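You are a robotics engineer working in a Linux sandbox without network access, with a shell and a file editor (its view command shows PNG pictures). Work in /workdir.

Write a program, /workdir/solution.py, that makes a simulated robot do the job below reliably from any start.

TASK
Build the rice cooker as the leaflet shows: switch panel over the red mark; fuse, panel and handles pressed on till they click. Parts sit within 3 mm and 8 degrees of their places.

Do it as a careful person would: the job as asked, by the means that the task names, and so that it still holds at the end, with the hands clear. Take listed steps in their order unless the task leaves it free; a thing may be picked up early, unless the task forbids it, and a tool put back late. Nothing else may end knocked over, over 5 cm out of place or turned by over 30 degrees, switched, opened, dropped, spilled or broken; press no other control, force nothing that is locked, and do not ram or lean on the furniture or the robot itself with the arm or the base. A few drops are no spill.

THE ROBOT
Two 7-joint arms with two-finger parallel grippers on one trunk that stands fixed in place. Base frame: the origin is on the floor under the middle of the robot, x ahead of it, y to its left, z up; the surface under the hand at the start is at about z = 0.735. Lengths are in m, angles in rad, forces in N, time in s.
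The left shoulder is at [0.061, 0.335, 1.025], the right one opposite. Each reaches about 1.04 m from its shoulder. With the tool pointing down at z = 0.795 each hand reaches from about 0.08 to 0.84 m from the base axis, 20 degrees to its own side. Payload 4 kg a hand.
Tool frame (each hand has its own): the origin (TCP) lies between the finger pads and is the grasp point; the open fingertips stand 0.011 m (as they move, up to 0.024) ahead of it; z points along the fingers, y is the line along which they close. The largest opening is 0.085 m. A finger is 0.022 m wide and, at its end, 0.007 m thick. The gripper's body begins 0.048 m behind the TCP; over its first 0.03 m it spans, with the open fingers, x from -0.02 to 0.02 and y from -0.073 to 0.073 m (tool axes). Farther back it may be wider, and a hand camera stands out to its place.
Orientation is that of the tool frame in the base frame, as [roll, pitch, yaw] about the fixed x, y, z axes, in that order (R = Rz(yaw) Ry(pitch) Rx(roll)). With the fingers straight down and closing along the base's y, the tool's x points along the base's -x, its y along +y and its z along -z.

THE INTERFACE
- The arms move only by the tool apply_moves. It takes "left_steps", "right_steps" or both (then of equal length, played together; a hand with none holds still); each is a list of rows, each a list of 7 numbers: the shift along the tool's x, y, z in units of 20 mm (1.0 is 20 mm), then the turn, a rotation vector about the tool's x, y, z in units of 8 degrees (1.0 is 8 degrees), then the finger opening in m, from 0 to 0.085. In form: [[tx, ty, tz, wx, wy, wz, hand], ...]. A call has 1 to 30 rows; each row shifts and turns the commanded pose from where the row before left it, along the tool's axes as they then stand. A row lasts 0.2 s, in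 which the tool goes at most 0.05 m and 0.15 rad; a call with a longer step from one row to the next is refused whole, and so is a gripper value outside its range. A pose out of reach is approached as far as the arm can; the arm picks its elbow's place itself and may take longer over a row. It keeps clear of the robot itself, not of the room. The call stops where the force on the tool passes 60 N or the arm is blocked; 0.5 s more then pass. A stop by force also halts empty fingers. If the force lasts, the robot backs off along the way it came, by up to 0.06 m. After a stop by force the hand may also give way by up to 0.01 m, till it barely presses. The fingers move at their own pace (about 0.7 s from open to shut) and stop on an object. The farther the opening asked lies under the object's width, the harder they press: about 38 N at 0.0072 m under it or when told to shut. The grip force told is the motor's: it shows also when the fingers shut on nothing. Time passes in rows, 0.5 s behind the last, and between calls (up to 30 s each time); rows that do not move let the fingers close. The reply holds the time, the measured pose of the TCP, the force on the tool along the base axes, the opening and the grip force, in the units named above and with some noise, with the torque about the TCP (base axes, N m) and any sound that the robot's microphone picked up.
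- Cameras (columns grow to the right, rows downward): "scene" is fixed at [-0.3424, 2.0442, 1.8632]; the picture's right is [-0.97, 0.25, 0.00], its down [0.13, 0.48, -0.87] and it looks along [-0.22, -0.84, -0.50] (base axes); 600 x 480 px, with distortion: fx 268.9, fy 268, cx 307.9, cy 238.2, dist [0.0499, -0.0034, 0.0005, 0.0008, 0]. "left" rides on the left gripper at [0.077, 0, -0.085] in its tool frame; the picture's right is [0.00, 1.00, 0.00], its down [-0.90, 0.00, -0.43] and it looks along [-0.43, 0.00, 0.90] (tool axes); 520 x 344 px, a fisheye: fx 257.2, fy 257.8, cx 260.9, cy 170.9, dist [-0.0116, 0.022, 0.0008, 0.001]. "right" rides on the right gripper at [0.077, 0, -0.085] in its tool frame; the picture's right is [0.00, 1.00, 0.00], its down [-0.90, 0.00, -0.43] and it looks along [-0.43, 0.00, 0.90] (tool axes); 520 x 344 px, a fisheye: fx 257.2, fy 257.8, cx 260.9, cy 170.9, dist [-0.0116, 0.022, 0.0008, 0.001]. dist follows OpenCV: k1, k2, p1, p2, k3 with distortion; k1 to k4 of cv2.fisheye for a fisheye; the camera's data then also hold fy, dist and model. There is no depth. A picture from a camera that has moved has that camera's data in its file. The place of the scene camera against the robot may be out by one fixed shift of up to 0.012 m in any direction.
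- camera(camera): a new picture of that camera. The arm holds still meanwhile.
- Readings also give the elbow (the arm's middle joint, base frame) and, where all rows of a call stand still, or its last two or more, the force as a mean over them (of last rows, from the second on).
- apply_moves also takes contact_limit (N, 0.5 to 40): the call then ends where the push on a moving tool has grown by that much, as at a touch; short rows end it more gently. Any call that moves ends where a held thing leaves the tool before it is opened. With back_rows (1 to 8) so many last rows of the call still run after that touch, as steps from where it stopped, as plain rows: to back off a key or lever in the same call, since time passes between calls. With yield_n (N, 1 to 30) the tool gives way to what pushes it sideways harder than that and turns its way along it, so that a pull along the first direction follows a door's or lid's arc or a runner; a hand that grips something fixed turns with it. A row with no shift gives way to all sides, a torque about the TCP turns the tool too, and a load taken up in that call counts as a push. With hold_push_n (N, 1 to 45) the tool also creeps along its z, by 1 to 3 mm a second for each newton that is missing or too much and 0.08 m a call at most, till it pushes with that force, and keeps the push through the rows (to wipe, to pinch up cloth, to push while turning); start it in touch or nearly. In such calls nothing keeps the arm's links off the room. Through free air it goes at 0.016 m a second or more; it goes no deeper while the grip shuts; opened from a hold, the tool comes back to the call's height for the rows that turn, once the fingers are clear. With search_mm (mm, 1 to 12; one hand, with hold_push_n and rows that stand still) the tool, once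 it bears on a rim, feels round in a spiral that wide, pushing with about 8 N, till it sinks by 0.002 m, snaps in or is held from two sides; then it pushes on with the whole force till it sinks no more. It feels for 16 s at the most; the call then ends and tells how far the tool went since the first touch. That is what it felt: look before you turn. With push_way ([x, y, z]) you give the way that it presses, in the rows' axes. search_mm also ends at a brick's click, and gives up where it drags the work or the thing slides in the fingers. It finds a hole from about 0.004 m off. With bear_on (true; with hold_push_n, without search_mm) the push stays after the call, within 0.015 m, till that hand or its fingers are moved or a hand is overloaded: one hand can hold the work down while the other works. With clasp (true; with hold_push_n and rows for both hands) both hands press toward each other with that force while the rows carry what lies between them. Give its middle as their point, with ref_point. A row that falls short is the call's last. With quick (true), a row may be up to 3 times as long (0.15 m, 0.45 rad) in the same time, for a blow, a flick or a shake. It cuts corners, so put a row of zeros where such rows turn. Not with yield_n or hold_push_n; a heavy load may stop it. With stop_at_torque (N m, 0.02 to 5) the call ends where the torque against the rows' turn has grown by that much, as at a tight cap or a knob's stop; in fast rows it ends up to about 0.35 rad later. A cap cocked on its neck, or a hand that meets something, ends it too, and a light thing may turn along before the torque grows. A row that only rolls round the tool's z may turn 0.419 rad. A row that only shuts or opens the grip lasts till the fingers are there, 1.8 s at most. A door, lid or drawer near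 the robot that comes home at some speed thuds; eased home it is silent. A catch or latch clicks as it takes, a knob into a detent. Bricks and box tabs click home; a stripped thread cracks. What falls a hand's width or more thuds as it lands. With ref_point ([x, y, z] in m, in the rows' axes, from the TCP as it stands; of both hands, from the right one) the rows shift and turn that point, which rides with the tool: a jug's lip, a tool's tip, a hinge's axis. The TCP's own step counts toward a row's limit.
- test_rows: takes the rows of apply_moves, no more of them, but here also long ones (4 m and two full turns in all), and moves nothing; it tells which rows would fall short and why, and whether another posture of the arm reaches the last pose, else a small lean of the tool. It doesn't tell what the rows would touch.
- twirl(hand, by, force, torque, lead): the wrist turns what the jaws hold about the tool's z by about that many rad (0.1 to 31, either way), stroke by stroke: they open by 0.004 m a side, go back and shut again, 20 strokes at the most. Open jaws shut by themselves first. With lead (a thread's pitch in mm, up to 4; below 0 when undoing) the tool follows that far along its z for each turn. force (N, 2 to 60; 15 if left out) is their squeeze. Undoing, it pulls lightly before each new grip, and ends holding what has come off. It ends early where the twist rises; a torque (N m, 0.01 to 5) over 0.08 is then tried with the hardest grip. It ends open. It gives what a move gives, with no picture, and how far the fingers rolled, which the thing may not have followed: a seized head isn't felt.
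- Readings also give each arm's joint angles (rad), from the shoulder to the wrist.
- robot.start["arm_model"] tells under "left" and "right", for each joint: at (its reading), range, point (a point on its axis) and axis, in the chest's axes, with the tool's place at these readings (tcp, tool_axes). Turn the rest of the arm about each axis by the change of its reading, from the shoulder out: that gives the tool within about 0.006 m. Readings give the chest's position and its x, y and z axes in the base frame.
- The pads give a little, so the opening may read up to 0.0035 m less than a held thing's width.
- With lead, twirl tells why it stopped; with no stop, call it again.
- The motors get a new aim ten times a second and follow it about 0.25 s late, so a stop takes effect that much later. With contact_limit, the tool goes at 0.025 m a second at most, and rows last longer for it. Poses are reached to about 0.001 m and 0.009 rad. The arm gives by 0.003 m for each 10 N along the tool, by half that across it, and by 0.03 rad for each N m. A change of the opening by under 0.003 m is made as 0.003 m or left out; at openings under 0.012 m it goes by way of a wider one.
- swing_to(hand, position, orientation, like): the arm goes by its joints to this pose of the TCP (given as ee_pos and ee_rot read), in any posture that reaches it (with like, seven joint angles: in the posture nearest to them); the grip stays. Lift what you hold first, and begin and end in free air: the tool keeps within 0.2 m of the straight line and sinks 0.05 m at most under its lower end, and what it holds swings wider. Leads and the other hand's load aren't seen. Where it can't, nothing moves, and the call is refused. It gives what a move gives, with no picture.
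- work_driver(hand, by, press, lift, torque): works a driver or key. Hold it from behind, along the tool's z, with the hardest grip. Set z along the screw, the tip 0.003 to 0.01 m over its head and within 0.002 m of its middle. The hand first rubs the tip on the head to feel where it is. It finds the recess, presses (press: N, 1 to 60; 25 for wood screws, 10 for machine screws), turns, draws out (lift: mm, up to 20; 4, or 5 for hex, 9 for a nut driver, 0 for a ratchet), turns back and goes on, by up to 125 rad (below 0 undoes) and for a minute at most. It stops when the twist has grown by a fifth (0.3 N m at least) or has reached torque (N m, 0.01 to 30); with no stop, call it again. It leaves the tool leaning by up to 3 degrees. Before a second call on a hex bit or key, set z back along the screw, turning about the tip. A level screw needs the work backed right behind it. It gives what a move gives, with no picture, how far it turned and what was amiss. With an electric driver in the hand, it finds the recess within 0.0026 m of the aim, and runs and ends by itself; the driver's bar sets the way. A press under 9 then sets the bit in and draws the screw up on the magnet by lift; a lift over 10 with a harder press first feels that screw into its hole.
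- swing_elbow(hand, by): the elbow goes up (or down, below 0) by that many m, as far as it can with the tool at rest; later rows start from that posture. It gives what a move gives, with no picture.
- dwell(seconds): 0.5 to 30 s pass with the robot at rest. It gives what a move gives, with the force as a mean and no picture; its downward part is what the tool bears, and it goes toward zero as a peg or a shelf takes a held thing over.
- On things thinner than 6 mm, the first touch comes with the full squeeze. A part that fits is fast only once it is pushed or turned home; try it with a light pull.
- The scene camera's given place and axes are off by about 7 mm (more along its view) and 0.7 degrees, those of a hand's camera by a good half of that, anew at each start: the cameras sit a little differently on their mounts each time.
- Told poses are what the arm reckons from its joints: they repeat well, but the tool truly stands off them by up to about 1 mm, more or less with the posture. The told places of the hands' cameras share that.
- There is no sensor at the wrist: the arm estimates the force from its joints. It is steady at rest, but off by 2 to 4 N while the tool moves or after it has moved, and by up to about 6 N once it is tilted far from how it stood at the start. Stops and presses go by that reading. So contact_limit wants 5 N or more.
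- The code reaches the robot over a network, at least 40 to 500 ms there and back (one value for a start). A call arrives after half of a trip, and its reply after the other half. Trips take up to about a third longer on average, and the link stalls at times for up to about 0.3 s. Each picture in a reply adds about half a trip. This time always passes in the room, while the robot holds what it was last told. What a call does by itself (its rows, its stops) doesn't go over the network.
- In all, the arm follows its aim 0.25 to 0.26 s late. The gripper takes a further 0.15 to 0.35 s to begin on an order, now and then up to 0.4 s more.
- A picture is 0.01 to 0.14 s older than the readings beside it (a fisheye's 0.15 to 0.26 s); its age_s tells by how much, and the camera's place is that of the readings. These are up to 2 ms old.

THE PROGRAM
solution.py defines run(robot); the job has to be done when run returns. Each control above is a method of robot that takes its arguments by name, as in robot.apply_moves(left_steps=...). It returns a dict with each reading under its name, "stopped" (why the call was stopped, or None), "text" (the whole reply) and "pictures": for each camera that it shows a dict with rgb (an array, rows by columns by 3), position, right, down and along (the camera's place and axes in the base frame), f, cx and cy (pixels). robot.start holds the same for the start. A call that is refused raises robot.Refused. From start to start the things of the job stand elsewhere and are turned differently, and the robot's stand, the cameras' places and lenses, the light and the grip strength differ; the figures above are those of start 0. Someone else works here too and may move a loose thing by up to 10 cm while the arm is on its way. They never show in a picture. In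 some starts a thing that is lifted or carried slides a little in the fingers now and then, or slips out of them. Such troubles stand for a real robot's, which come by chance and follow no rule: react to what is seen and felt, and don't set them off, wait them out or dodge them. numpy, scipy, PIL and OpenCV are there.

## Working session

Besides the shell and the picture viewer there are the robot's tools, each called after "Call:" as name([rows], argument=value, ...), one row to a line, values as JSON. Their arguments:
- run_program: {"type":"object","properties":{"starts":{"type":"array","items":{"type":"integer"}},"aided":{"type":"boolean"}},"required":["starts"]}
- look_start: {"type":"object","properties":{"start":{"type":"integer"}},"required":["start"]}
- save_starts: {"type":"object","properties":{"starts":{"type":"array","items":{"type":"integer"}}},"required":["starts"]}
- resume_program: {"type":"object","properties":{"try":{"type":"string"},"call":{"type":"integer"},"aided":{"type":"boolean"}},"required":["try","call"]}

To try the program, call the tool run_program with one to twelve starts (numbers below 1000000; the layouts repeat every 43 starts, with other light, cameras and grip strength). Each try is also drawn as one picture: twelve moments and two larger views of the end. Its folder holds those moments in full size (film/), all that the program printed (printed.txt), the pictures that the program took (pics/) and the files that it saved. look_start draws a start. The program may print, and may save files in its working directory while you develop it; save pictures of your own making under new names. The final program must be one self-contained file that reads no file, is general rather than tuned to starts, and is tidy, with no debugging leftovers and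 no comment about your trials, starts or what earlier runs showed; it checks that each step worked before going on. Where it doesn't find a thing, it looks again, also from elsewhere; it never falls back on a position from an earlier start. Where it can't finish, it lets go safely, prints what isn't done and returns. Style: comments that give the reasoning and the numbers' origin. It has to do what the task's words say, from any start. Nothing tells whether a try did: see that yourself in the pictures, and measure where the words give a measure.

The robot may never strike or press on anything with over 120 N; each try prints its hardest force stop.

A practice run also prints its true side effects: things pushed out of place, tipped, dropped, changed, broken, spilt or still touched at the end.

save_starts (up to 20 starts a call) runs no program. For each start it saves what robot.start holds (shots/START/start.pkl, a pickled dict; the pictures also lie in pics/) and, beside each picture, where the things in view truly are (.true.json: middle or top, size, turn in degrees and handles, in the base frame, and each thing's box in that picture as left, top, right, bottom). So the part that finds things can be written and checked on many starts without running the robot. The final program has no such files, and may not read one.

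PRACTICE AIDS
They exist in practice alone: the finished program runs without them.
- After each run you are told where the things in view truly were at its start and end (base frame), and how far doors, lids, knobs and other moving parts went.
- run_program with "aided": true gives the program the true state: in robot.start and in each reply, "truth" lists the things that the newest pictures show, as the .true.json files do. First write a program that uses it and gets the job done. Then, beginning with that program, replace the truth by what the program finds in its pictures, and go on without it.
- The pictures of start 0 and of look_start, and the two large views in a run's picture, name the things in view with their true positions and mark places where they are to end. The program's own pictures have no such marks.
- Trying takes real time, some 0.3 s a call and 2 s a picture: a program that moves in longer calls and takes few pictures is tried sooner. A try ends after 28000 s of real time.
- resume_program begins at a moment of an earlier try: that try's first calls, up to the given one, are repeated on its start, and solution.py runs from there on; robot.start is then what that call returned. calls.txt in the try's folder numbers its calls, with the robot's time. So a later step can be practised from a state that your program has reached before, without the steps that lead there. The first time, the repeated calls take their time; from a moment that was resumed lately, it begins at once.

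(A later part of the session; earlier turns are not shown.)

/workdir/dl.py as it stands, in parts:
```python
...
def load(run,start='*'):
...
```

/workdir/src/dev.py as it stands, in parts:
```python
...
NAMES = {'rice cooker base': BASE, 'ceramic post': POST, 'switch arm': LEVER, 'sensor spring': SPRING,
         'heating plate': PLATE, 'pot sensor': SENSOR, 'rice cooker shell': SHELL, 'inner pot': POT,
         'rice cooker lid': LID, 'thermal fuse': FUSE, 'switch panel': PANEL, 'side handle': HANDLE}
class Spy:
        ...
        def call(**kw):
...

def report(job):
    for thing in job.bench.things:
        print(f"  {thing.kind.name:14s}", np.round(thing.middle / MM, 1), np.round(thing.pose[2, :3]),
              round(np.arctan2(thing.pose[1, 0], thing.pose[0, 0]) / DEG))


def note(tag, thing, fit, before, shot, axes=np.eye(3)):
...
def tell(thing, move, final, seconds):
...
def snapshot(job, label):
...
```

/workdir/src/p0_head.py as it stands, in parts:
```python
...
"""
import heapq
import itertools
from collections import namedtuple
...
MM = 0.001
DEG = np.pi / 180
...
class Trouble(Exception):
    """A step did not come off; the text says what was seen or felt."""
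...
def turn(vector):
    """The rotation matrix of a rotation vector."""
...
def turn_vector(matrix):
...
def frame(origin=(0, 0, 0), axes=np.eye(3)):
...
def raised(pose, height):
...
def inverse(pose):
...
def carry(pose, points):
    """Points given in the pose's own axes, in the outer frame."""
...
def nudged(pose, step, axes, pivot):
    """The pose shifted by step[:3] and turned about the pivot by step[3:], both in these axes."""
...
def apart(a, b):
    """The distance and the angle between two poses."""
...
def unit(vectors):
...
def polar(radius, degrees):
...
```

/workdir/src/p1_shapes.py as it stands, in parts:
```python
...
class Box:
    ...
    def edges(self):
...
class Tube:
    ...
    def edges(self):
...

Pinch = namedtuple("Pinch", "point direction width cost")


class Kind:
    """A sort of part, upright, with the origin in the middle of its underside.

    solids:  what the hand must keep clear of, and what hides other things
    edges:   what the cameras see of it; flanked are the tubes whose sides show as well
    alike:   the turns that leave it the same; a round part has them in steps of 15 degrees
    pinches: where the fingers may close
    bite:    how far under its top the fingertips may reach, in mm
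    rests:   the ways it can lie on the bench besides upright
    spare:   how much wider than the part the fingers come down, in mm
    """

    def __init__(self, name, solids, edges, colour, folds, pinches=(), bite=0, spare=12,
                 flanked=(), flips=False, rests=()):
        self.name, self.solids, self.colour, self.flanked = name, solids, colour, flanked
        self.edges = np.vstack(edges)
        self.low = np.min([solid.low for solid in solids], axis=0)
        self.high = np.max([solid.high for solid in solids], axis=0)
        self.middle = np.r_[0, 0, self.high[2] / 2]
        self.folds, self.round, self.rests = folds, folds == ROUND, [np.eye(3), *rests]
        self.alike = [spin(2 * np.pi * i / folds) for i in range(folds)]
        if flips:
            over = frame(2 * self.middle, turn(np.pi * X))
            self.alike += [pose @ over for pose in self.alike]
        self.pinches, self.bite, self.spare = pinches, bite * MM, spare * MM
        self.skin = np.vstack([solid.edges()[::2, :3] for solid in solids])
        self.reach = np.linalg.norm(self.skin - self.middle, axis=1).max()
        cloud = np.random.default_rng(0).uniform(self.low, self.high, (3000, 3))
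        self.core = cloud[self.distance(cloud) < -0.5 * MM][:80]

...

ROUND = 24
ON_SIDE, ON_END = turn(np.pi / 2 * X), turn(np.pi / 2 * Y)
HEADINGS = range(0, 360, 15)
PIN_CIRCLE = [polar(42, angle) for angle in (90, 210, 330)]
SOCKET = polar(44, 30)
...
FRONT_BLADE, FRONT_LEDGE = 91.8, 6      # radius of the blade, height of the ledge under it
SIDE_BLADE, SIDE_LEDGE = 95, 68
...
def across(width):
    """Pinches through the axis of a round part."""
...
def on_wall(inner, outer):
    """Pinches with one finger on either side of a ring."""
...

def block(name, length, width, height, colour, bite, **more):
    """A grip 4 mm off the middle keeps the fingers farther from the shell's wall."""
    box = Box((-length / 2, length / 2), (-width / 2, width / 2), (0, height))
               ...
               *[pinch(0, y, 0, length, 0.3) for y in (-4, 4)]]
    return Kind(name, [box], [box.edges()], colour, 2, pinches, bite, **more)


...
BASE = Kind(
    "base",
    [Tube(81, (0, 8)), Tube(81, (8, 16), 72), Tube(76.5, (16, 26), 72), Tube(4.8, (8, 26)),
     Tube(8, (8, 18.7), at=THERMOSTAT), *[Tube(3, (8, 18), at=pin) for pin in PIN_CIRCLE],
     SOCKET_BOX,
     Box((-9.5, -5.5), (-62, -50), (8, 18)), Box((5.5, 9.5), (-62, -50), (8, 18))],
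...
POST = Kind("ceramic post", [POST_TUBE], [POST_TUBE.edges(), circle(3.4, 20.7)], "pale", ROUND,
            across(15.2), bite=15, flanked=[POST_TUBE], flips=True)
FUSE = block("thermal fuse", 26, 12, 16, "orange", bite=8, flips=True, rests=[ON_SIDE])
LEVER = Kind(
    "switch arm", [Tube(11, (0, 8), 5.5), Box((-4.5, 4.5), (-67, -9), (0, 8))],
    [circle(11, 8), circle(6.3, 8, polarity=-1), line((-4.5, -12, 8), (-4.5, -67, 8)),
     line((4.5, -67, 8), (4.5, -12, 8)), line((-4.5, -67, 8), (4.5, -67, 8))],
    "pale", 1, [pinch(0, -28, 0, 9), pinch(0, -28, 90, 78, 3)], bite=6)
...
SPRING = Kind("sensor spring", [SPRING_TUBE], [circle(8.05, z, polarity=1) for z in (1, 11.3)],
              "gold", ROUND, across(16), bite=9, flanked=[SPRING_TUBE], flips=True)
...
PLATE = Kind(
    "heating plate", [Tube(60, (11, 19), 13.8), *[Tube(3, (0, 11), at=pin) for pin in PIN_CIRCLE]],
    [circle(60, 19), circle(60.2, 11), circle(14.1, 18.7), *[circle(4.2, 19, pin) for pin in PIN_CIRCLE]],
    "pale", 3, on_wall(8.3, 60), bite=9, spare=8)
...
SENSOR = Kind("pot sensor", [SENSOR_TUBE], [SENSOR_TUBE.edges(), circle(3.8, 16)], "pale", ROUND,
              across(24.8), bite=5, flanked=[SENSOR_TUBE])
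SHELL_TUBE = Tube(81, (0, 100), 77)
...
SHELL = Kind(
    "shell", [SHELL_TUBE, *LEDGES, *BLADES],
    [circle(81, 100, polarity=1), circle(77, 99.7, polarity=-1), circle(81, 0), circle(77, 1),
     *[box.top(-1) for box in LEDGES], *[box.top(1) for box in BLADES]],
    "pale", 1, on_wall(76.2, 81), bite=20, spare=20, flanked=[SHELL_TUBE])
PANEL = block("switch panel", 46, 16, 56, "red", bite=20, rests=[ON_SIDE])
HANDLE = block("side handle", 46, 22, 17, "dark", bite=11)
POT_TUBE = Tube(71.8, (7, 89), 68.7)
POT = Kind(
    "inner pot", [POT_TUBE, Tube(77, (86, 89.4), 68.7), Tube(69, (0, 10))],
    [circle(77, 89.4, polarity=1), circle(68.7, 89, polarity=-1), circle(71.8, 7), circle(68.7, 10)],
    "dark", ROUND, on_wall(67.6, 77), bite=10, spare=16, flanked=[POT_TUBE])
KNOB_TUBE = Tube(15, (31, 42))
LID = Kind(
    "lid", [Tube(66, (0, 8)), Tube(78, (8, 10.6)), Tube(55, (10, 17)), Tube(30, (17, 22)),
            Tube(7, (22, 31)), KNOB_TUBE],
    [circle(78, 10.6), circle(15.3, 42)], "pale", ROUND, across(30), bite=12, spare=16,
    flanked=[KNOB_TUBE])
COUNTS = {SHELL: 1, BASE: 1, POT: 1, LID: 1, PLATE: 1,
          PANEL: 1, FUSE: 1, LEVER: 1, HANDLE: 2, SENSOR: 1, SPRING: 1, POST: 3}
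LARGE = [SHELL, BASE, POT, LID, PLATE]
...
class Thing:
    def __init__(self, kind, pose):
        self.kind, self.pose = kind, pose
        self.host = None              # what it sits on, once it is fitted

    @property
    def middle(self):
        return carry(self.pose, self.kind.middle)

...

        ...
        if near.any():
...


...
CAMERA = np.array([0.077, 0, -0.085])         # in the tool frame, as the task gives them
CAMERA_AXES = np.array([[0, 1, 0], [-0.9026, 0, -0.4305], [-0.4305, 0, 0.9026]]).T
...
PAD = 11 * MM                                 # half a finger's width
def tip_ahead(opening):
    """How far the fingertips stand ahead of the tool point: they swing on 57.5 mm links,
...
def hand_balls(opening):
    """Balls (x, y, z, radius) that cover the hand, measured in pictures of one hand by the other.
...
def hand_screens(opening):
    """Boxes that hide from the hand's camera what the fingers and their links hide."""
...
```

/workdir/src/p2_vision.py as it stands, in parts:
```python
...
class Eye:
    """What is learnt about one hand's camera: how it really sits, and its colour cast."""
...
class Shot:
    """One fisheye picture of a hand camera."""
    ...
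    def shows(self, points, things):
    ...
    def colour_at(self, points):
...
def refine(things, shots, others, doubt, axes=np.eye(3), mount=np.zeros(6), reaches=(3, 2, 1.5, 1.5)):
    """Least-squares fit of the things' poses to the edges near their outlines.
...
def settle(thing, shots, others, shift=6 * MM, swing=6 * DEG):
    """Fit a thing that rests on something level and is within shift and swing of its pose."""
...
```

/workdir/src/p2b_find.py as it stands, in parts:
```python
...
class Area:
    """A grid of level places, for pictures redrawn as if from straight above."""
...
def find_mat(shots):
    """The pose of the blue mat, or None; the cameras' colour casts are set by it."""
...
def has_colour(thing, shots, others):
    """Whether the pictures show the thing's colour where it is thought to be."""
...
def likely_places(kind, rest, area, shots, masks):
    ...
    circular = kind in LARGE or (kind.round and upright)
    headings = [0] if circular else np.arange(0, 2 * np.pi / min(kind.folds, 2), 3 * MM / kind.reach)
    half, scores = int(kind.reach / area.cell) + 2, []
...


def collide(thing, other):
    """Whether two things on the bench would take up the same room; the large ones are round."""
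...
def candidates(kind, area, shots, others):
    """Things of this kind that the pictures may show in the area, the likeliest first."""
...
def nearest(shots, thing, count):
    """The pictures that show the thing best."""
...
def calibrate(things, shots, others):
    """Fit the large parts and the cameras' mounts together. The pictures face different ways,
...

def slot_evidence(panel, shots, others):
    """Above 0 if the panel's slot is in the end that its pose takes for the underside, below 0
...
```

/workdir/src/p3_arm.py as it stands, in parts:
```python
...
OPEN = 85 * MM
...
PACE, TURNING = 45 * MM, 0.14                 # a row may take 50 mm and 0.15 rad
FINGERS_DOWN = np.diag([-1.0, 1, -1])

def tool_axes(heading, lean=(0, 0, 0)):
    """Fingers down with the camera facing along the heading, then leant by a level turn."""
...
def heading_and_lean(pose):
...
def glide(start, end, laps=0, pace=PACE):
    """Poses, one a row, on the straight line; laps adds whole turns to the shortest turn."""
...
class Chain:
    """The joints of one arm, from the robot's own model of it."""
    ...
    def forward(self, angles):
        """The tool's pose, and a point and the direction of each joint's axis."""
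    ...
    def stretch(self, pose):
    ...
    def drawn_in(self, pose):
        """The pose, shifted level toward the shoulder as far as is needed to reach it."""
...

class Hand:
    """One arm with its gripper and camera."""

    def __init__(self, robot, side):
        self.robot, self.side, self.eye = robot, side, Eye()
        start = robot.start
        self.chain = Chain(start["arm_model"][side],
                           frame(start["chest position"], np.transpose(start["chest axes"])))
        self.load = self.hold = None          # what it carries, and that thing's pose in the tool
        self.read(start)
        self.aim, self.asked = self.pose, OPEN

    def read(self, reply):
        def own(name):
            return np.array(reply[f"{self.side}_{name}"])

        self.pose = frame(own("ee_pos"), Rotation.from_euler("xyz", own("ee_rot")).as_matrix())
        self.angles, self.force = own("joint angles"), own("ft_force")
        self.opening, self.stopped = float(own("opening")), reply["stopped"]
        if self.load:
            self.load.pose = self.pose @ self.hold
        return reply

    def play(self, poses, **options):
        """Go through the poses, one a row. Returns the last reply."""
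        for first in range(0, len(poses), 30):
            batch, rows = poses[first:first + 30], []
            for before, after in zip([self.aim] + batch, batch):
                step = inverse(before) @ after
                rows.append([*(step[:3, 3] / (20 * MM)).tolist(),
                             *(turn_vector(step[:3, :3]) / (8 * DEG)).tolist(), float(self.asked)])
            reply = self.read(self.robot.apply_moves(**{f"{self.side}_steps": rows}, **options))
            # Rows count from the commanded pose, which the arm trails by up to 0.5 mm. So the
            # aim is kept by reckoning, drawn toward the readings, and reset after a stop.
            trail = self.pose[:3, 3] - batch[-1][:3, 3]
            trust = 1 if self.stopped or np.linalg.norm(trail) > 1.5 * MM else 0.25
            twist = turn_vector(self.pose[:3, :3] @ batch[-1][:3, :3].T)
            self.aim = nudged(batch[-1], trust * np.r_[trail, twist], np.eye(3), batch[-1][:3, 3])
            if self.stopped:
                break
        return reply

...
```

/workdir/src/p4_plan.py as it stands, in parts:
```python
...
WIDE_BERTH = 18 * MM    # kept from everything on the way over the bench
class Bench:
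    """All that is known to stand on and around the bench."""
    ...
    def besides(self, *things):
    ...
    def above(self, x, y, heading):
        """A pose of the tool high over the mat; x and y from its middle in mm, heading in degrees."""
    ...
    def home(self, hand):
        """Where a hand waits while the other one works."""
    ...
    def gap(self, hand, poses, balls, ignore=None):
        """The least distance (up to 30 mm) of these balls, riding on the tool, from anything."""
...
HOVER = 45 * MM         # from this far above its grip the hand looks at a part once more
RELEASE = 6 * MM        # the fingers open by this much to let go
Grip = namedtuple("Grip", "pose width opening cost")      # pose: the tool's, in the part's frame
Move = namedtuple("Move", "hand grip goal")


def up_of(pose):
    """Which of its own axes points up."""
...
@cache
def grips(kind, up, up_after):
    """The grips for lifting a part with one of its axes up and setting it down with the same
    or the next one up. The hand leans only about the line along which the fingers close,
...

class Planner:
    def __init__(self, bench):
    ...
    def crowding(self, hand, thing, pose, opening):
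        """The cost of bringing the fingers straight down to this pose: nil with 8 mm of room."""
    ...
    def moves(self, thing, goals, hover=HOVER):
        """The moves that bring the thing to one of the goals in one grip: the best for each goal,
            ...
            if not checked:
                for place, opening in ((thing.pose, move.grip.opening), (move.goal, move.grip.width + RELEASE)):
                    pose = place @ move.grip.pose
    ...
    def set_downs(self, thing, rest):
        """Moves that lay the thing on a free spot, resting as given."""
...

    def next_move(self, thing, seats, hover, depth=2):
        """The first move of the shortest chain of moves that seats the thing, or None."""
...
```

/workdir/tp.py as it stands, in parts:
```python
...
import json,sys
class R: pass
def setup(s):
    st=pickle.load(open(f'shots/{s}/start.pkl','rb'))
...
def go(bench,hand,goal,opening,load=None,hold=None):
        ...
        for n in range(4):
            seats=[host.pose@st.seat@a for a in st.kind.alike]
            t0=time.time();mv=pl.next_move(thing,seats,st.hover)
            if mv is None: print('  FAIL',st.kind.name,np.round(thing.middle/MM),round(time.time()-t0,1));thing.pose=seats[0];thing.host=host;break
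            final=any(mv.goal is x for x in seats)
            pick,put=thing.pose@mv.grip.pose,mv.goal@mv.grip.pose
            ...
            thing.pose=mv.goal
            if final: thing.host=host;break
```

View /workdir/v/a.png

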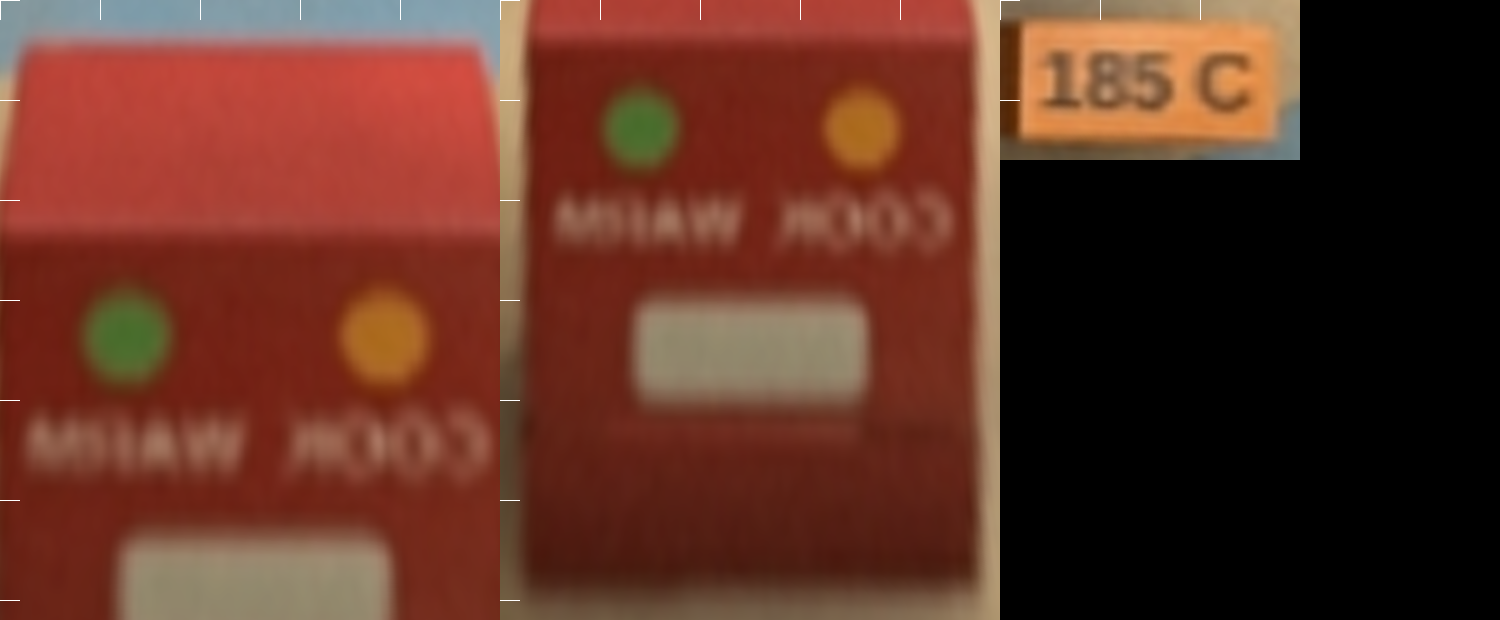

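```bash
cd /workdir && python - <<'EOF'
s=open('src/p1_shapes.py').read()
def rep(a,b):
    global s
    assert s.count(a)==1,(s.count(a),a)
    s=s.replace(a,b)
rep('''Pinch = namedtuple("Pinch", "point direction width cost")
''','''Pinch = namedtuple("Pinch", "point direction width cost")
Mark = namedtuple("Mark", "normal light dark channel contrast size")
''')
rep('''    spare:   how much wider than the part the fingers come down, in mm
    """

    def __init__(self, name, solids, edges, colour, folds, pinches=(), bite=0, spare=12,
                 flanked=(), flips=False, rests=()):
        self.name, self.solids, self.colour, self.flanked = name, solids, colour, flanked
''','''    spare:   how much wider than the part the fingers come down, in mm
    release: how far they open to let it go, in mm
    marks:   what tells apart the faces that its outline leaves alike
    """

    def __init__(self, name, solids, edges, colour, folds, pinches=(), bite=0, spare=12, release=6,
                 flanked=(), flips=False, rests=(), marks=()):
        self.name, self.solids, self.colour = name, solids, colour
        self.flanked, self.marks = flanked, marks
''')
rep('''        self.pinches, self.bite, self.spare = pinches, bite * MM, spare * MM
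''','''        self.pinches, self.bite, self.spare, self.release = pinches, bite * MM, spare * MM, release * MM
''')
rep('''def block(name, length, width, height, colour, bite, **more):''','''def under_flange(wall, flange, overhang, width, lean):
    """Pinches on a flanged rim. Upright pads would touch the flange alone, and the pot would
    swing about it; so they lean until the outer fingertip props the wall below."""
    pinches = []
    for angle in HEADINGS:
        out = np.array([*polar(1, angle), 0])
        direction = np.cos(lean * DEG) * out - np.sin(lean * DEG) * Z
        tip = wall * out + (flange - overhang / np.tan(lean * DEG)) * Z - width / 2 * direction
        pinches.append(Pinch(tip * MM, direction, width * MM, 0))
    return pinches


def patch(xs, ys, zs):
    return np.array(list(itertools.product(xs, ys, zs))) * MM


def block(name, length, width, height, colour, folds, **more):''')
rep("return Kind(name, [box], [box.edges()], colour, 2, pinches, bite, **more)","return Kind(name, [box], [box.edges()], colour, folds, pinches, **more)")
rep('''FUSE = block("thermal fuse", 26, 12, 16, "orange", bite=8, flips=True, rests=[ON_SIDE])''',
'''LETTERS = patch(range(-10, 11), (-1.5, 0, 1.5), [16])
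FUSE = block("thermal fuse", 26, 12, 16, "orange", 2, bite=8, rests=[ON_SIDE],
             marks=[Mark(Z, LETTERS, LETTERS, RED, 0.12, 3 * MM)])''')
rep('''ROUND = 24
''','''ROUND = 24
RED, GREEN = 0, 1
''')
rep('''across(24.8), bite=5, flanked''','''across(24.8), bite=9, flanked''')
rep('''PANEL = block("switch panel", 46, 16, 56, "red", bite=20, rests=[ON_SIDE])
HANDLE = block("side handle", 46, 22, 17, "dark", bite=11)''',
'''LAMPS = Mark(-Y, patch((-12, -10, 10, 12), [-8], (46, 48)), patch((-19, -2, 2, 19), [-8], (46, 48)), GREEN, 0.4, 8 * MM)
SLOT = Mark(-Z, patch((-19, -17, 17, 19), (-1, 1), [0]), patch((-7, -3, 3, 7), (-1, 1), [0]), RED, 0.15, 8 * MM)
PANEL = block("switch panel", 46, 16, 56, "red", 1, bite=20, rests=[ON_SIDE], marks=[LAMPS, SLOT])
HANDLE = block("side handle", 46, 22, 17, "dark", 2, bite=11)''')
rep('''"dark", ROUND, on_wall(67.6, 77), bite=10, spare=16, flanked=[POT_TUBE])''',
'''"dark", ROUND, under_flange(71.8, 86, 4.3, 8.5, 20), spare=24, release=20, flanked=[POT_TUBE])''')
rep('''        self.host = None              # what it sits on, once it is fitted
''','''        self.host = self.seat = None  # what it sits on once it is fitted, and where in that frame
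        self.faces_known = not kind.marks
''')
open('src/p1_shapes.py','w').write(s)

s=open('src/p2b_find.py').read()
rep('''    headings = [0] if circular else np.arange(0, 2 * np.pi / min(kind.folds, 2), 3 * MM / kind.reach)''',
'''    headings = [0] if circular else np.arange(0, (2 if kind is LEVER else 1) * np.pi, 3 * MM / kind.reach)''')
s=s[:s.index('def slot_evidence')]+'''def mark_pixels(mark, pose, shot, others):
    """How many pixels the mark takes up in the picture; 0 if it is hidden or nearly edge-on."""
    points = carry(pose, np.vstack([mark.light, mark.dark]))
    toward = shot.place - points.mean(0)
    facing = unit(toward) @ pose[:3, :3] @ mark.normal
    if facing < 0.4 or not shot.shows(points, others).all():
        return 0
    return facing * mark.size * shot.focal[0] / np.linalg.norm(toward)


def read_faces(thing, shots, others):
    """A block's outline is the same after a half turn about any axis. Of these poses the thing
    takes the one that its marks bear out best. Returns its lead over the next different one."""
    kind, ranked = thing.kind, []
    for axis in (0 * X, X, Y, Z):
        pose, score = thing.pose @ nudged(np.eye(4), np.r_[0, 0, 0, np.pi * axis], np.eye(3), kind.middle), 0
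        for mark, shot in itertools.product(kind.marks, shots):
            pixels = mark_pixels(mark, pose, shot, others)
            if pixels > 2:
                light, dark = (shot.colour_at(carry(pose, points))[:, mark.channel] + 4
                               for points in (mark.light, mark.dark))
                contrast = np.log(np.percentile(light, 75) / np.percentile(dark, 25))
                print("    mark", axis, mark.normal, round(pixels, 1), round(contrast, 2))  #dev
                score += min(pixels - 2, 2) * np.clip(2 * contrast / mark.contrast - 2, -1, 1)
        ranked.append((score, pose))
    ranked.sort(key=lambda entry: -entry[0])
    best, thing.pose = ranked[0]
    return best - next(score for score, pose in ranked
                       if min(apart(pose, thing.pose @ alike)[1] for alike in kind.alike) > 1)
'''
open('src/p2b_find.py','w').write(s)

s=open('src/p2_vision.py').read()
rep('''    @property
    def pose(self):
        return self.told''','''    def imagined_at(self, tool):
        """The same camera at another pose of the tool, to tell what would be in sight there."""
        shot = copy.copy(self)
        shot.tool, shot.told = tool, tool @ frame(CAMERA, CAMERA_AXES)
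        return shot

    @property
    def pose(self):
        return self.told''')
open('src/p2_vision.py','w').write(s)
s=open('src/p0_head.py').read()
rep("import heapq\n","import copy\nimport heapq\n")
open('src/p0_head.py','w').write(s)

s=open('src/p3_arm.py').read()
a=s.index("class Hand:")
s=s[:a]+'''class Hand:
    """One arm with its gripper and camera."""

    def __init__(self, robot, side):
        self.robot, self.side, self.eye = robot, side, Eye()
        start = robot.start
        self.chain = Chain(start["arm_model"][side],
                           frame(start["chest position"], np.transpose(start["chest axes"])))
        self.load = self.hold = None          # what it carries, and that thing's pose in the tool
        self.clicked = False
        self.read(start)
        self.aim, self.asked = self.pose, OPEN
        self.shot = Shot(start["pictures"][side], self.eye, OPEN)

    def read(self, reply):
        def own(name):
            return np.array(reply[f"{self.side}_{name}"])

        self.pose = frame(own("ee_pos"), Rotation.from_euler("xyz", own("ee_rot")).as_matrix())
        self.angles, self.opening, self.stopped = own("joint angles"), float(own("opening")), reply["stopped"]
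        self.clicked |= any(sound in reply.get("heard", "") for sound in ("snap", "click"))
        if self.load:
            self.load.pose = self.pose @ self.hold

    def _send(self, poses, **options):
        """One call that goes through the poses, one a row."""
        rows = []
        for before, after in zip([self.aim] + poses, poses):
            step = inverse(before) @ after
            rows.append([*(step[:3, 3] / (20 * MM)).tolist(),
                         *(turn_vector(step[:3, :3]) / (8 * DEG)).tolist(), float(self.asked)])
        self.read(self.robot.apply_moves(**{f"{self.side}_steps": rows}, **options))
        self.aim = self.pose if self.stopped else poses[-1]

    def play(self, poses):
        """Go through the poses in free air."""
        for first in range(0, len(poses), 30):
            self._send(poses[first:first + 30])
            if self.stopped:
                raise Trouble(f"the {self.side} hand was {self.stopped}")
            # Rows count from the commanded pose, which the arm trails by up to 0.5 mm. So the
            # aim is kept by reckoning, and only drawn toward the readings.
            trail = self.pose[:3, 3] - self.aim[:3, 3]
            trust = 1 if np.linalg.norm(trail) > 1.5 * MM else 0.25
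            twist = turn_vector(self.pose[:3, :3] @ self.aim[:3, :3].T)
            self.aim = nudged(self.aim, trust * np.r_[trail, twist], np.eye(3), self.aim[:3, 3])

    def ease_to(self, pose, pace=8 * MM):
        """A slow straight move with two rows of rest, that ends within 0.3 mm."""
        self.play(glide(self.aim, pose, pace=pace) + [pose, pose])

    def sink_to(self, height, pace):
        """Go straight down to this height, or to the first touch; it ends without pressing."""
        line = self.aim
        poses = glide(line, raised(line, height - line[2, 3]), pace=pace)
        for first in range(0, len(poses), 30):
            self._send(poses[first:first + 30], contact_limit=TOUCH)
            if self.stopped:
                self.aim = raised(line, self.pose[2, 3] - line[2, 3])
                return
        if self.pose[2, 3] > height + MM:
            self._send([raised(self.aim, self.pose[2, 3] - height - 0.5 * MM)])

    def push(self, force, **search):
        """Press straight down with this force for some seconds; the push ends with the call."""
        self._send([self.aim] * 8, hold_push_n=force, push_way=(-self.aim[2, :3]).tolist(), **search)
        self.aim = self.pose

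    def grip(self, opening):
        self.asked = np.clip(opening, 0, OPEN)
        self._send([self.aim] * 2)

    def lift_elbow(self):
        """The elbow creeps sideways from move to move; at its highest it is clear of the wall."""
        elbow, wrist = self.chain.forward(self.angles)[1][[3, 5]] - self.chain.shoulder
        if abs(elbow @ unit(np.cross(wrist, Z))) > 60 * MM:
            self.read(self.robot.swing_elbow(hand=self.side, by=0.2))
            self.aim = self.pose

    def look(self):
        self.shot = Shot(self.robot.camera(camera=self.side)["pictures"][self.side], self.eye, self.opening)
        return self.shot
'''
rep('''FINGERS_DOWN = np''','''TOUCH = 6               # N: the least contact that the arm tells from its own motion
FINGERS_DOWN = np''')
open('src/p3_arm.py','w').write(s)

s=open('src/p4_plan.py').read()
rep('''RELEASE = 6 * MM        # the fingers open by this much to let go
''','')
a=s.index("@cache\ndef grips");b=s.index("class Planner")
s=s[:a]+'''def level_grips(kind, pinch, up):
    """Fingertip places, tool axes and costs for lifting a part and setting it down as it is.
    The hand leans only about the line along which the fingers close, so the pads stay flat."""
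    heights = kind.skin @ up
    for y, lean in itertools.product((pinch.direction, -pinch.direction), (0, 7, -7, 14, -14, 21, -21, 28, -28)):
        z = -np.cos(lean * DEG) * up - np.sin(lean * DEG) * np.cross(y, up)
        # The leaning pad's lower corner goes as deep as the bite allows.
        lowest = max(heights.max() - kind.bite, heights.min() + 1.5 * MM)
        depth = heights.max() - lowest - PAD * abs(np.sin(lean * DEG))
        if depth > 2.5 * MM:
            # The pad's middle line crosses the pinch half way down the gripped stretch.
            crossing = pinch.point + (heights.max() - depth / 2 - pinch.point @ up) * up
            yield crossing - z * depth / 2 / (z @ up), y, z, pinch.cost + abs(lean) / 20


def tipping_grips(kind, pinch, up, up_after):
    """The same for a quarter turn: the hand leans by about half of it at either end."""
    for y, lean in itertools.product((pinch.direction, -pinch.direction), (35, 40, 45, 50, 55)):
        z = -np.cos(lean * DEG) * up - np.sin(lean * DEG) * up_after
        lowest = [max((kind.skin @ axis).max() - 25 * MM, (kind.skin @ axis).min() + 1.5 * MM)
                  + PAD * abs(np.cross(y, z) @ axis) for axis in (up, up_after)]
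        yield np.linalg.solve([up, up_after, y], [*lowest, pinch.point @ y]), y, z, 0


@cache
def grips(kind, up, up_after):
    """The grips for lifting a part with one of its axes up and setting it down with the same
    or the next one up."""
    up, up_after, found = np.array(up), np.array(up_after), []
    for pinch in kind.pinches:
        slant = max(abs(pinch.direction @ up), abs(pinch.direction @ up_after))
        if slant < 0.1 and up @ up_after > 0.5:
            options = level_grips(kind, pinch, up)
        elif slant < 0.1 and up @ up_after > -0.5 and not pinch.cost:
            options = tipping_grips(kind, pinch, up, up_after)
        elif kind is POT and up @ Z > 0.5 < up_after @ Z:
            z = unit(np.cross(pinch.direction, np.cross(pinch.direction, Z)))
            options = [(pinch.point, side * pinch.direction, z, 0) for side in (1, -1)]
        else:
            continue
        opening = min(pinch.width + kind.spare, OPEN)
        balls = hand_balls(opening)
        for tip, y, z, cost in options:
            pose = frame(tip - tip_ahead(pinch.width) * z, np.array([np.cross(y, z), y, z]).T)
            if (kind.distance(carry(pose, balls[:, :3])) - balls[:, 3]).min() > 1 * MM:
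                found.append(Grip(pose, pinch.width, opening, cost))
    return found


'''+s[b:]
rep("move.grip.width + RELEASE)):","move.grip.width + thing.kind.release)):")
a=s.index("    def next_move")
s=s[:a]+'''    def chain(self, thing, seats, hover, shifts):
        """The first move of a chain that seats the thing: quarter turns until it is the right way
        up, with so many plain shifts among them, and then the move to the seat. Or None."""
        def turns_left(axes):
            return min(round(1 - axes[2, :3] @ seat[2, :3]) for seat in seats)

        start = thing.pose
        if turns_left(start) == 0 and shifts == 0:
            return next(self.moves(thing, [seat for seat in seats if up_of(seat) == up_of(start)], hover), None)
        options = [(rest, shifts) for rest in TURNED if turns_left(rest) == turns_left(start) - 1]
        if shifts:
            options.append((start[:3, :3], shifts - 1))
        try:
            for rest, shifts_left in options:
                for move in itertools.islice(self.set_downs(thing, rest), 8):
                    thing.pose = move.goal
                    if self.chain(thing, seats, hover, shifts_left):
                        return move
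                    thing.pose = start
        finally:
            thing.pose = start
        return None

    def next_move(self, thing, seats, hover):
        for shifts in range(3):
            move = self.chain(thing, seats, hover, shifts)
            if move:
                return move
        raise Trouble(f"no grip brings the {thing.kind.name} to its seat")
'''
rep('''def up_of(pose):''','''TURNED = [np.eye(3), ON_SIDE, ON_SIDE.T, ON_SIDE @ ON_SIDE]       # the rests that a part is turned to


def up_of(pose):''')
s=s.replace('''Move = namedtuple("Move", "hand grip goal")


TURNED''','''Move = namedtuple("Move", "hand grip goal")
TURNED''')
open('src/p4_plan.py','w').write(s)
EOF
cat > src/p5_job.py <<'EOF'


# ---------------------------------------------------------------- the job

Step = namedtuple("Step", "kind host seat hover drop clicks")


def step(kind, host, x=0, y=0, z=0, degrees=0, hover=28, drop=0, clicks=False):
    """A part's seat in the frame of its host, from how far above it is lined up, and how far it
    has to slide down by itself because the fingers cannot follow (all in mm)."""
    return Step(kind, host, frame(np.array([x, y, z]) * MM, turn(degrees * DEG * Z)), hover * MM, drop * MM, clicks)


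# The order of the leaflet.
STEPS = [
    *[step(POST, BASE, *pin, 8) for pin in PIN_CIRCLE],
    step(FUSE, BASE, *SOCKET, 8, clicks=True),
    step(LEVER, BASE, z=8, hover=32),
    step(SPRING, BASE, z=16),
    step(PLATE, BASE, z=19.7),
    step(SENSOR, PLATE, z=8.3, drop=5),
    step(SHELL, BASE, z=16, hover=40),
    *[step(HANDLE, SHELL, side * SIDE_BLADE, 0, SIDE_LEDGE + 2.3, 90, clicks=True) for side in (1, -1)],
    step(PANEL, SHELL, 0, -FRONT_BLADE, FRONT_LEDGE + 2, hover=32, clicks=True),
    step(POT, SHELL, z=23, hover=88, drop=8),
    step(LID, POT, z=81),
]

# Where the right hand looks from (x and y from the mat's middle in mm, heading in degrees);
# the left hand does so in mirror image. Every part shows in three or more of the pictures.
LOOKOUTS = [(-140, -195, 90), (10, 5, 90), (-70, -45, 180), (10, -175, 270)]
CLOSE = (5, 4, 3, 2, 1.5)                     # search widths in pixels for a close picture


def convincing(thing, fit):
    return fit.share > (0.35 if thing.kind is SPRING else 0.48)


class Job:
    def __init__(self, robot):
        self.robot = robot
        self.left, self.right = self.hands = [Hand(robot, side) for side in ("left", "right")]
        self.shots = [hand.shot for hand in self.hands]
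        self.bench = Bench(find_mat(self.shots), self.hands)
        self.planner = Planner(self.bench)

    # ------------------------------------------------------------ getting about

    def way(self, hand, goal):
        return self.bench.way(hand, hand.aim, hand.angles, goal, max(hand.asked, hand.opening), hand.load, hand.hold)

    def travel(self, hand, goal):
        way = self.way(hand, goal)
        if way is None:
            raise Trouble(f"the {hand.side} hand has no clear way")
        for leg in way[0]:
            hand.play(leg)

    def park(self, hand):
        if apart(hand.aim, self.bench.home(hand))[0] > 10 * MM:
            self.travel(hand, self.bench.home(hand))

    def use(self, hand):
        """Only one hand is over the work at a time."""
        self.park(self.left if hand is self.right else self.right)

    # ------------------------------------------------------------ looking

    def around(self, thing):
        return self.bench.besides(thing) + self.bench.furniture

    def survey(self):
        for hand, side in ((self.right, 1), (self.left, -1)):
            self.use(hand)
            for x, y, heading in LOOKOUTS:
                self.travel(hand, hand.chain.drawn_in(self.bench.above(x, side * y, side * heading)))
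                self.shots.append(hand.look())
        bench, middle = self.bench, self.bench.mat[:2, 3]
        area = Area(middle - 0.38, middle + (0.22, 0.38), 2.5 * MM)
        for kind in LARGE:
            bench.things.append(next(candidates(kind, area, self.shots, self.around(None))))
        calibrate(bench.things, self.shots, bench.furniture)
        area = Area(middle - 0.38, middle + (0.22, 0.38), 1.5 * MM)
        for kind, count in COUNTS.items():
            if kind not in LARGE:
                others = self.around(None)
                found = list(itertools.islice(candidates(kind, area, self.shots, others), count + 2))
                shares = {thing: settle(thing, nearest(self.shots, thing, 5), others, 3 * MM).share for thing in found}
                for thing in sorted(found, key=shares.get, reverse=True):
                    if count and not any(collide(thing, other) for other in bench.things):
                        bench.things.append(thing)
                        count -= 1
        report(self)  #dev

    def the(self, kind):
        return next(thing for thing in self.bench.things if thing.kind is kind)

    def look_from(self, thing, bearing):
        """A picture of the thing from 45 degrees above, roughly from that side; or None."""
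        points = carry(thing.pose, thing.kind.core)
        hands = sorted(self.hands, key=lambda hand: np.linalg.norm(hand.aim[:3, 3] - thing.middle))
        for distance, aside, hand, twist in itertools.product((0.17, 0.23), (0, 25, -25), hands, (0, 70, -70)):
            out = turn((bearing + aside * DEG) * Z) @ X
            # The camera looks 25 degrees inward; the hand's lean makes up most of the rest.
            axes = tool_axes(bearing + (aside + twist) * DEG, 15 * DEG * np.cross(Z, out))
            tool = frame(thing.middle + (distance + thing.kind.reach) * unit(out + Z) - axes @ CAMERA, axes)
            shot = hand.shot.imagined_at(tool)
            shot.screens = hand_screens(OPEN)
            if (shot.shows(points, self.around(thing)).mean() > 0.95
                    and self.bench.gap(hand, [tool], hand_balls(OPEN)) > WIDE_BERTH
                    and self.bench.way(hand, hand.aim, hand.angles, tool, OPEN, spare=0.2)):
                self.use(hand)
                hand.asked = OPEN
                self.travel(hand, tool)
                hand.play([hand.aim] * 2)
                return hand.look()
        return None

    def read_faces(self, thing):
        """Look at a block from the sides that may bear its marks until it is clear how it lies."""
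        normals = [side * thing.pose[:3, :3] @ mark.normal for mark in thing.kind.marks for side in (1, -1)]
        normals.sort(key=lambda normal: (abs(normal[2]) > 0.5, normal[0]))
        shots = []
        for normal in normals:
            shot = self.look_from(thing, np.arctan2(normal[1], normal[0]))
            if shot:
                shots.append(shot)
                self.locate(thing, shots)
                lead = read_faces(thing, shots, self.around(thing))
                print("  faces", lead, faces_truth(thing))  #dev
                if lead > 0.9:
                    thing.faces_known = True
                    return
        raise Trouble(f"the pictures do not show which way up the {thing.kind.name} lies")

    def locate(self, thing, shots):
        """Fit a loose thing to close pictures."""
        before = thing.pose
        fit = settle(thing, shots, self.around(thing), 8 * MM, 8 * DEG)
        note("loose", thing, fit, before, shots[-1])  #dev
        if not (convincing(thing, fit) and has_colour(thing, shots, self.around(thing))):
            thing.pose = before
            raise Trouble(f"the {thing.kind.name} is not where it was")

    def shift(self, thing, before):
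        """What sits on the thing goes along with it."""
        for guest in self.bench.things:
            if guest.host is thing:
                was, guest.pose = guest.pose, thing.pose @ inverse(before) @ guest.pose
                self.shift(guest, was)

    def refit_host(self, host, shot):
        before = host.pose
        fit = refine([host], [shot], self.around(host), np.r_[2 * MM, 2 * MM, 0, 0, 0, 0 if host.kind.round else 1 * DEG],
                     reaches=CLOSE)
        self.shift(host, before)
        note("host", host, fit, before, shot)  #dev
        if fit.share < 0.4:
            raise Trouble(f"the {host.kind.name} is not where it was")

    def refit_load(self, hand, shot):
        thing = hand.load
        before = thing.pose = shot.tool @ hand.hold
        loose = thing.kind in LARGE
        fit = refine([thing], [shot], self.around(thing),
                     np.r_[1.5 * MM, 1 * MM, (1.5 if loose else 0.2) * MM, (2 if loose else 0.5) * DEG, 1.5 * DEG, 1 * DEG],
                     shot.tool[:3, :3], reaches=CLOSE)
        hand.hold = inverse(shot.tool) @ thing.pose
        note("load", thing, fit, before, shot, shot.tool[:3, :3])  #dev
        if not convincing(thing, fit):
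            raise Trouble(f"the {thing.kind.name} is not in the fingers as it was taken")

    # ------------------------------------------------------------ taking and giving

    def take(self, thing, hand, grip):
        self.use(hand)
        hand.asked = grip.opening
        self.travel(hand, raised(thing.pose @ grip.pose, HOVER))
        hand.play([hand.aim] * 2)
        self.locate(thing, [hand.look()])
        pick = thing.pose @ grip.pose
        hand.ease_to(raised(pick, 30 * MM))
        hand.sink_to(pick[2, 3], 3 * MM)
        if hand.stopped:
            raise Trouble(f"the fingers met something over the {thing.kind.name}")
        hand.grip(grip.width - 8 * MM)
        if abs(hand.opening - grip.width) > 4 * MM:
            raise Trouble(f"the fingers did not close on the {thing.kind.name}")
        hand.load, hand.hold = thing, inverse(hand.pose) @ thing.pose
        hand.ease_to(raised(pick, 20 * MM), 4 * MM)
        self.refit_load(hand, hand.look())

    def let_go(self, hand):
        thing, hand.load = hand.load, None
        hand.grip(hand.opening + thing.kind.release)
        hand.ease_to(raised(hand.aim, HOVER))

    def lower(self, hand, goal):
        """Lower the load slowly, so that the parts' chamfers have time to guide it.
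        Returns how far it stays above the goal."""
        height = (goal @ inverse(hand.hold))[2, 3]
        hand.sink_to(height - 1.5 * MM, 1.1 * MM)
        print("  lower", round((hand.pose[2, 3] - height) / MM, 1), bool(hand.stopped))  #dev
        return hand.pose[2, 3] - height

    def set_down(self, hand, goal):
        thing = hand.load
        self.travel(hand, raised(goal @ inverse(hand.hold), HOVER))
        hand.play([hand.aim] * 2)
        self.refit_load(hand, hand.look())
        hand.ease_to(raised(goal @ inverse(hand.hold), 10 * MM))
        self.lower(hand, goal)
        self.let_go(hand)
        thing.pose = goal
        self.locate(thing, [hand.look()])

    def seat(self, hand, step, host, seat):
        thing = hand.load

        def over_seat(height):
            return raised(host.pose @ seat @ inverse(hand.hold), step.drop + height)

        self.travel(hand, over_seat(step.hover))
        hand.play([hand.aim] * 2)
        shot = hand.look()
        self.refit_load(hand, shot)
        self.refit_host(host, shot)
        goal = raised(host.pose @ seat, step.drop)
        hand.ease_to(over_seat(step.hover - 8 * MM))
        hand.clicked = False
        left = self.lower(hand, goal)
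        if left > 3.5 * MM:
            hand.push(8, search_mm=4)
            left = self.lower(hand, goal)
            if left > 3.5 * MM:
                raise Trouble(f"the {thing.kind.name} does not go into its seat")
        if step.clicks:
            for force in (14, 18, 22, 27, 32, 38):
                if not hand.clicked:
                    hand.push(force)
                    print("  push", force, hand.clicked)  #dev
            if not hand.clicked:
                raise Trouble(f"the {thing.kind.name} does not click")
        self.let_go(hand)
        thing.pose, thing.host, thing.seat = host.pose @ seat, host, seat
        shot = hand.look()
        self.refit_host(host, shot)
        before = thing.pose
        fit = refine([thing], [shot], self.around(thing), np.r_[2 * MM, 2 * MM, 0, 0, 0, 0 if thing.kind.round else 3 * DEG], reaches=CLOSE)
        note("seat", thing, fit, before, shot)  #dev
        if not convincing(thing, fit):
            raise Trouble(f"the {thing.kind.name} is not in its seat")

    def mount(self, step):
        host = self.the(step.host)
        loose = [thing for thing in self.bench.things if thing.kind is step.kind and thing.host is None]
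        thing = min(loose, key=lambda thing: np.linalg.norm(thing.middle - carry(host.pose, step.seat[:3, 3])))
        while thing.host is None:
            snapshot(self, step.kind.name)  #dev
            for hand in self.hands:
                hand.lift_elbow()
            if not thing.faces_known:
                self.read_faces(thing)
            seats = [raised(host.pose @ step.seat @ alike, step.drop) for alike in step.kind.alike]
            t0 = time.time()  #dev
            move = self.planner.next_move(thing, seats, step.hover)
            final = any(move.goal is seat for seat in seats)
            tell(thing, move, final, time.time() - t0)  #dev
            seat = inverse(host.pose) @ raised(move.goal, -step.drop)
            self.take(thing, move.hand, move.grip)
            if final:
                self.seat(move.hand, step, host, seat)
            else:
                self.set_down(move.hand, move.goal)


def run(robot):
    job = Job(robot)
    job.survey()
    for step in STEPS:
        job.mount(step)
    for hand in job.hands:
        job.park(hand)
EOF
python - <<'EOF'
s=open('/workdir/src/dev.py').read()
s=s.replace('''def report(job):''','''def faces_truth(thing):
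    for t in SPY.truth:
        if NAMES.get(t["name"]) is thing.kind:
            axes = turn(t["yaw"] * DEG * Z) @ turn(t["tilt"] * DEG * X)
            return f"z agree {axes[:, 2] @ thing.pose[:3, 2]:.1f} y agree {axes[:, 1] @ thing.pose[:3, 1]:.1f}"


def report(job):''')
open('/workdir/src/dev.py','w').write(s)
s=open('/workdir/tp.py').read()
s=s.replace("seats=[host.pose@st.seat@a for a in st.kind.alike]","seats=[raised(host.pose@st.seat@a,st.drop) for a in st.kind.alike]")
s=s.replace("t0=time.time();mv=pl.next_move(thing,seats,st.hover)","t0=time.time()\n            try: mv=pl.next_move(thing,seats,st.hover)\n            except Trouble: mv=None")
s=s.replace("RELEASE","thing.kind.release").replace("if final: thing.host=host;break","if final: thing.host=host;thing.pose=raised(thing.pose,-st.drop);break")
s=s.replace("            print(f\"  {thing.kind.name:14s}","            if V or not final or time.time()-t0>3: print(f\"  {thing.kind.name:14s}").replace("class R: pass","class R: pass\nV=os.environ.get('V')")
open('/workdir/tp.py','w').write(s)
EOF
cat > t2.py <<'EOF'
from tp import *
bench,hands=setup(3);pl=Planner(bench)
for h in hands: go(bench,h,bench.home(h),OPEN)
print(bench.mat[:3,3])
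for t in bench.things: print(t.kind.name,np.round(t.middle/MM))
base=[t for t in bench.things if t.kind is BASE][0]
for th in [t for t in bench.things if t.kind is POST]:
  print(th.middle)
  for h in hands:
    r=[]
    for g in grips(POST,(0,0,1),(0,0,1)):
        if g.cost: continue
        p=th.pose@g.pose
        w=bench.way(h,h.aim,h.angles,raised(p,HOVER),g.opening,spare=.2)
        r.append((round(heading_and_lean(p)[0]/DEG),round(pl.crowding(h,th,p,g.opening),1),w is not None))
    print(h.side,round(h.chain.stretch(p),3),[(a,float(b),int(c)) for a,b,c in sorted(r)])
print(hands[1].chain.limits,hands[1].angles)
EOF
python t2.py
```

```text
[ 0.615 -0.105  0.735]
base [605. -81. 748.]
ceramic post [ 447. -101.  746.]
ceramic post [ 332. -259.  746.]
ceramic post [ 480. -181.  746.]
switch arm [ 383. -103.  739.]
sensor spring [ 683. -250.  741.]
heating plate [342. 119. 744.]
pot sensor [ 433. -219.  743.]
shell [694. 156. 785.]
inner pot [ 711. -359.  780.]
lid [ 528. -360.  756.]
thermal fuse [ 732. -108.  741.]
switch panel [ 658. -202.  763.]
side handle [ 732. -180.  743.]
side handle [ 547. -218.  743.]
[ 0.447 -0.101  0.746]
left 0.583 [(-170, 0.0, 1), (-155, 0.0, 1), (-140, 0.0, 1), (-125, 0.0, 1), (-110, 0.0, 1), (-95, 0.0, 1), (-80, 0.0, 1), (-65, 0.0, 1), (-50, 0.0, 1), (-35, 0.0, 1), (-20, 0.0, 1), (-5, 0.0, 1), (10, 0.0, 1), (25, 0.0, 1), (40, 0.0, 1), (55, 0.0, 1), (70, 0.0, 1), (85, 0.0, 1), (100, 0.0, 1), (115, 0.0, 1), (130, 0.0, 1), (145, 0.0, 1), (160, 0.0, 1), (175, 0.0, 1)]
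right 0.45 [(-170, 0.0, 0), (-155, 0.0, 0), (-140, 0.0, 0), (-125, 0.0, 0), (-110, 0.0, 0), (-95, 0.0, 0), (-80, 0.0, 0), (-65, 0.0, 0), (-50, 0.0, 0), (-35, 0.0, 0), (-20, 0.0, 0), (-5, 0.0, 0), (10, 0.0, 0), (25, 0.0, 0), (40, 0.0, 0), (55, 0.0, 0), (70, 0.0, 0), (85, 0.0, 0), (100, 0.0, 0), (115, 0.0, 0), (130, 0.0, 0), (145, 0.0, 0), (160, 0.0, 0), (175, 0.0, 0)]
[ 0.332 -0.259  0.746]
left 0.653 [(-171, inf, 0), (-156, inf, 0), (-141, inf, 0), (-126, inf, 0), (-111, inf, 0), (-96, inf, 0), (-81, inf, 0), (-66, inf, 0), (-51, inf, 0), (-36, inf, 0), (-21, inf, 0), (-6, inf, 0), (9, inf, 0), (24, inf, 0), (39, inf, 0), (54, inf, 0), (69, inf, 0), (84, inf, 0), (99, inf, 0), (114, inf, 0), (129, inf, 0), (144, inf, 0), (159, inf, 0), (174, inf, 0)]
right 0.282 [(-171, 0.0, 0), (-156, 0.0, 0), (-141, 0.0, 0), (-126, 0.0, 0), (-111, 0.0, 0), (-96, 0.0, 0), (-81, 0.0, 0), (-66, 0.0, 0), (-51, 0.0, 0), (-36, 0.0, 0), (-21, 0.0, 0), (-6, 0.0, 0), (9, 0.0, 0), (24, 0.0, 0), (39, 0.0, 0), (54, 0.0, 0), (69, 0.0, 0), (84, 0.0, 0), (99, 0.0, 0), (114, 0.0, 0), (129, 0.0, 0), (144, 0.0, 0), (159, 0.0, 0), (174, 0.0, 0)]
[ 0.48  -0.181  0.746]
left 0.665 [(-175, 0.0, 1), (-160, 0.0, 1), (-145, 0.0, 1), (-130, 0.0, 1), (-115, 0.0, 1), (-100, 0.0, 1), (-85, 0.0, 1), (-70, 0.0, 1), (-55, 0.0, 0), (-40, 0.0, 1), (-25, 0.0, 1), (-10, 0.0, 1), (5, 0.0, 1), (20, 0.0, 1), (35, 0.0, 1), (50, 0.0, 1), (65, 0.0, 1), (80, 0.0, 1), (95, 0.0, 1), (110, 0.0, 1), (125, 0.0, 1), (140, 0.0, 1), (155, 0.0, 1), (170, 0.0, 1)]
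right 0.445 [(-175, 0.0, 0), (-160, 0.0, 0), (-145, 0.0, 0), (-130, 0.0, 0), (-115, 0.0, 0), (-100, 0.0, 0), (-85, 0.0, 0), (-70, 0.0, 0), (-55, 0.0, 0), (-40, 0.0, 0), (-25, 0.0, 0), (-10, 0.0, 0), (5, 0.0, 0), (20, 0.0, 0), (35, 0.0, 0), (50, 0.0, 0), (65, 0.0, 0), (80, 0.0, 0), (95, 0.0, 0), (110, 0.0, 0), (125, 0.0, 0), (140, 0.0, 0), (155, 0.0, 0), (170, 0.0, 0)]
[[-3.0543  3.0543]
 [-2.1991  2.1991]
 [-3.0543  3.0543]
 [ 0.0349  2.5307]
 [-3.0543  3.0543]
 [-2.042   2.042 ]
 [-3.0543  3.0543]] [ 1.4072 -0.2046  1.3301  2.146   0.2287  1.0563 -1.7668]
```

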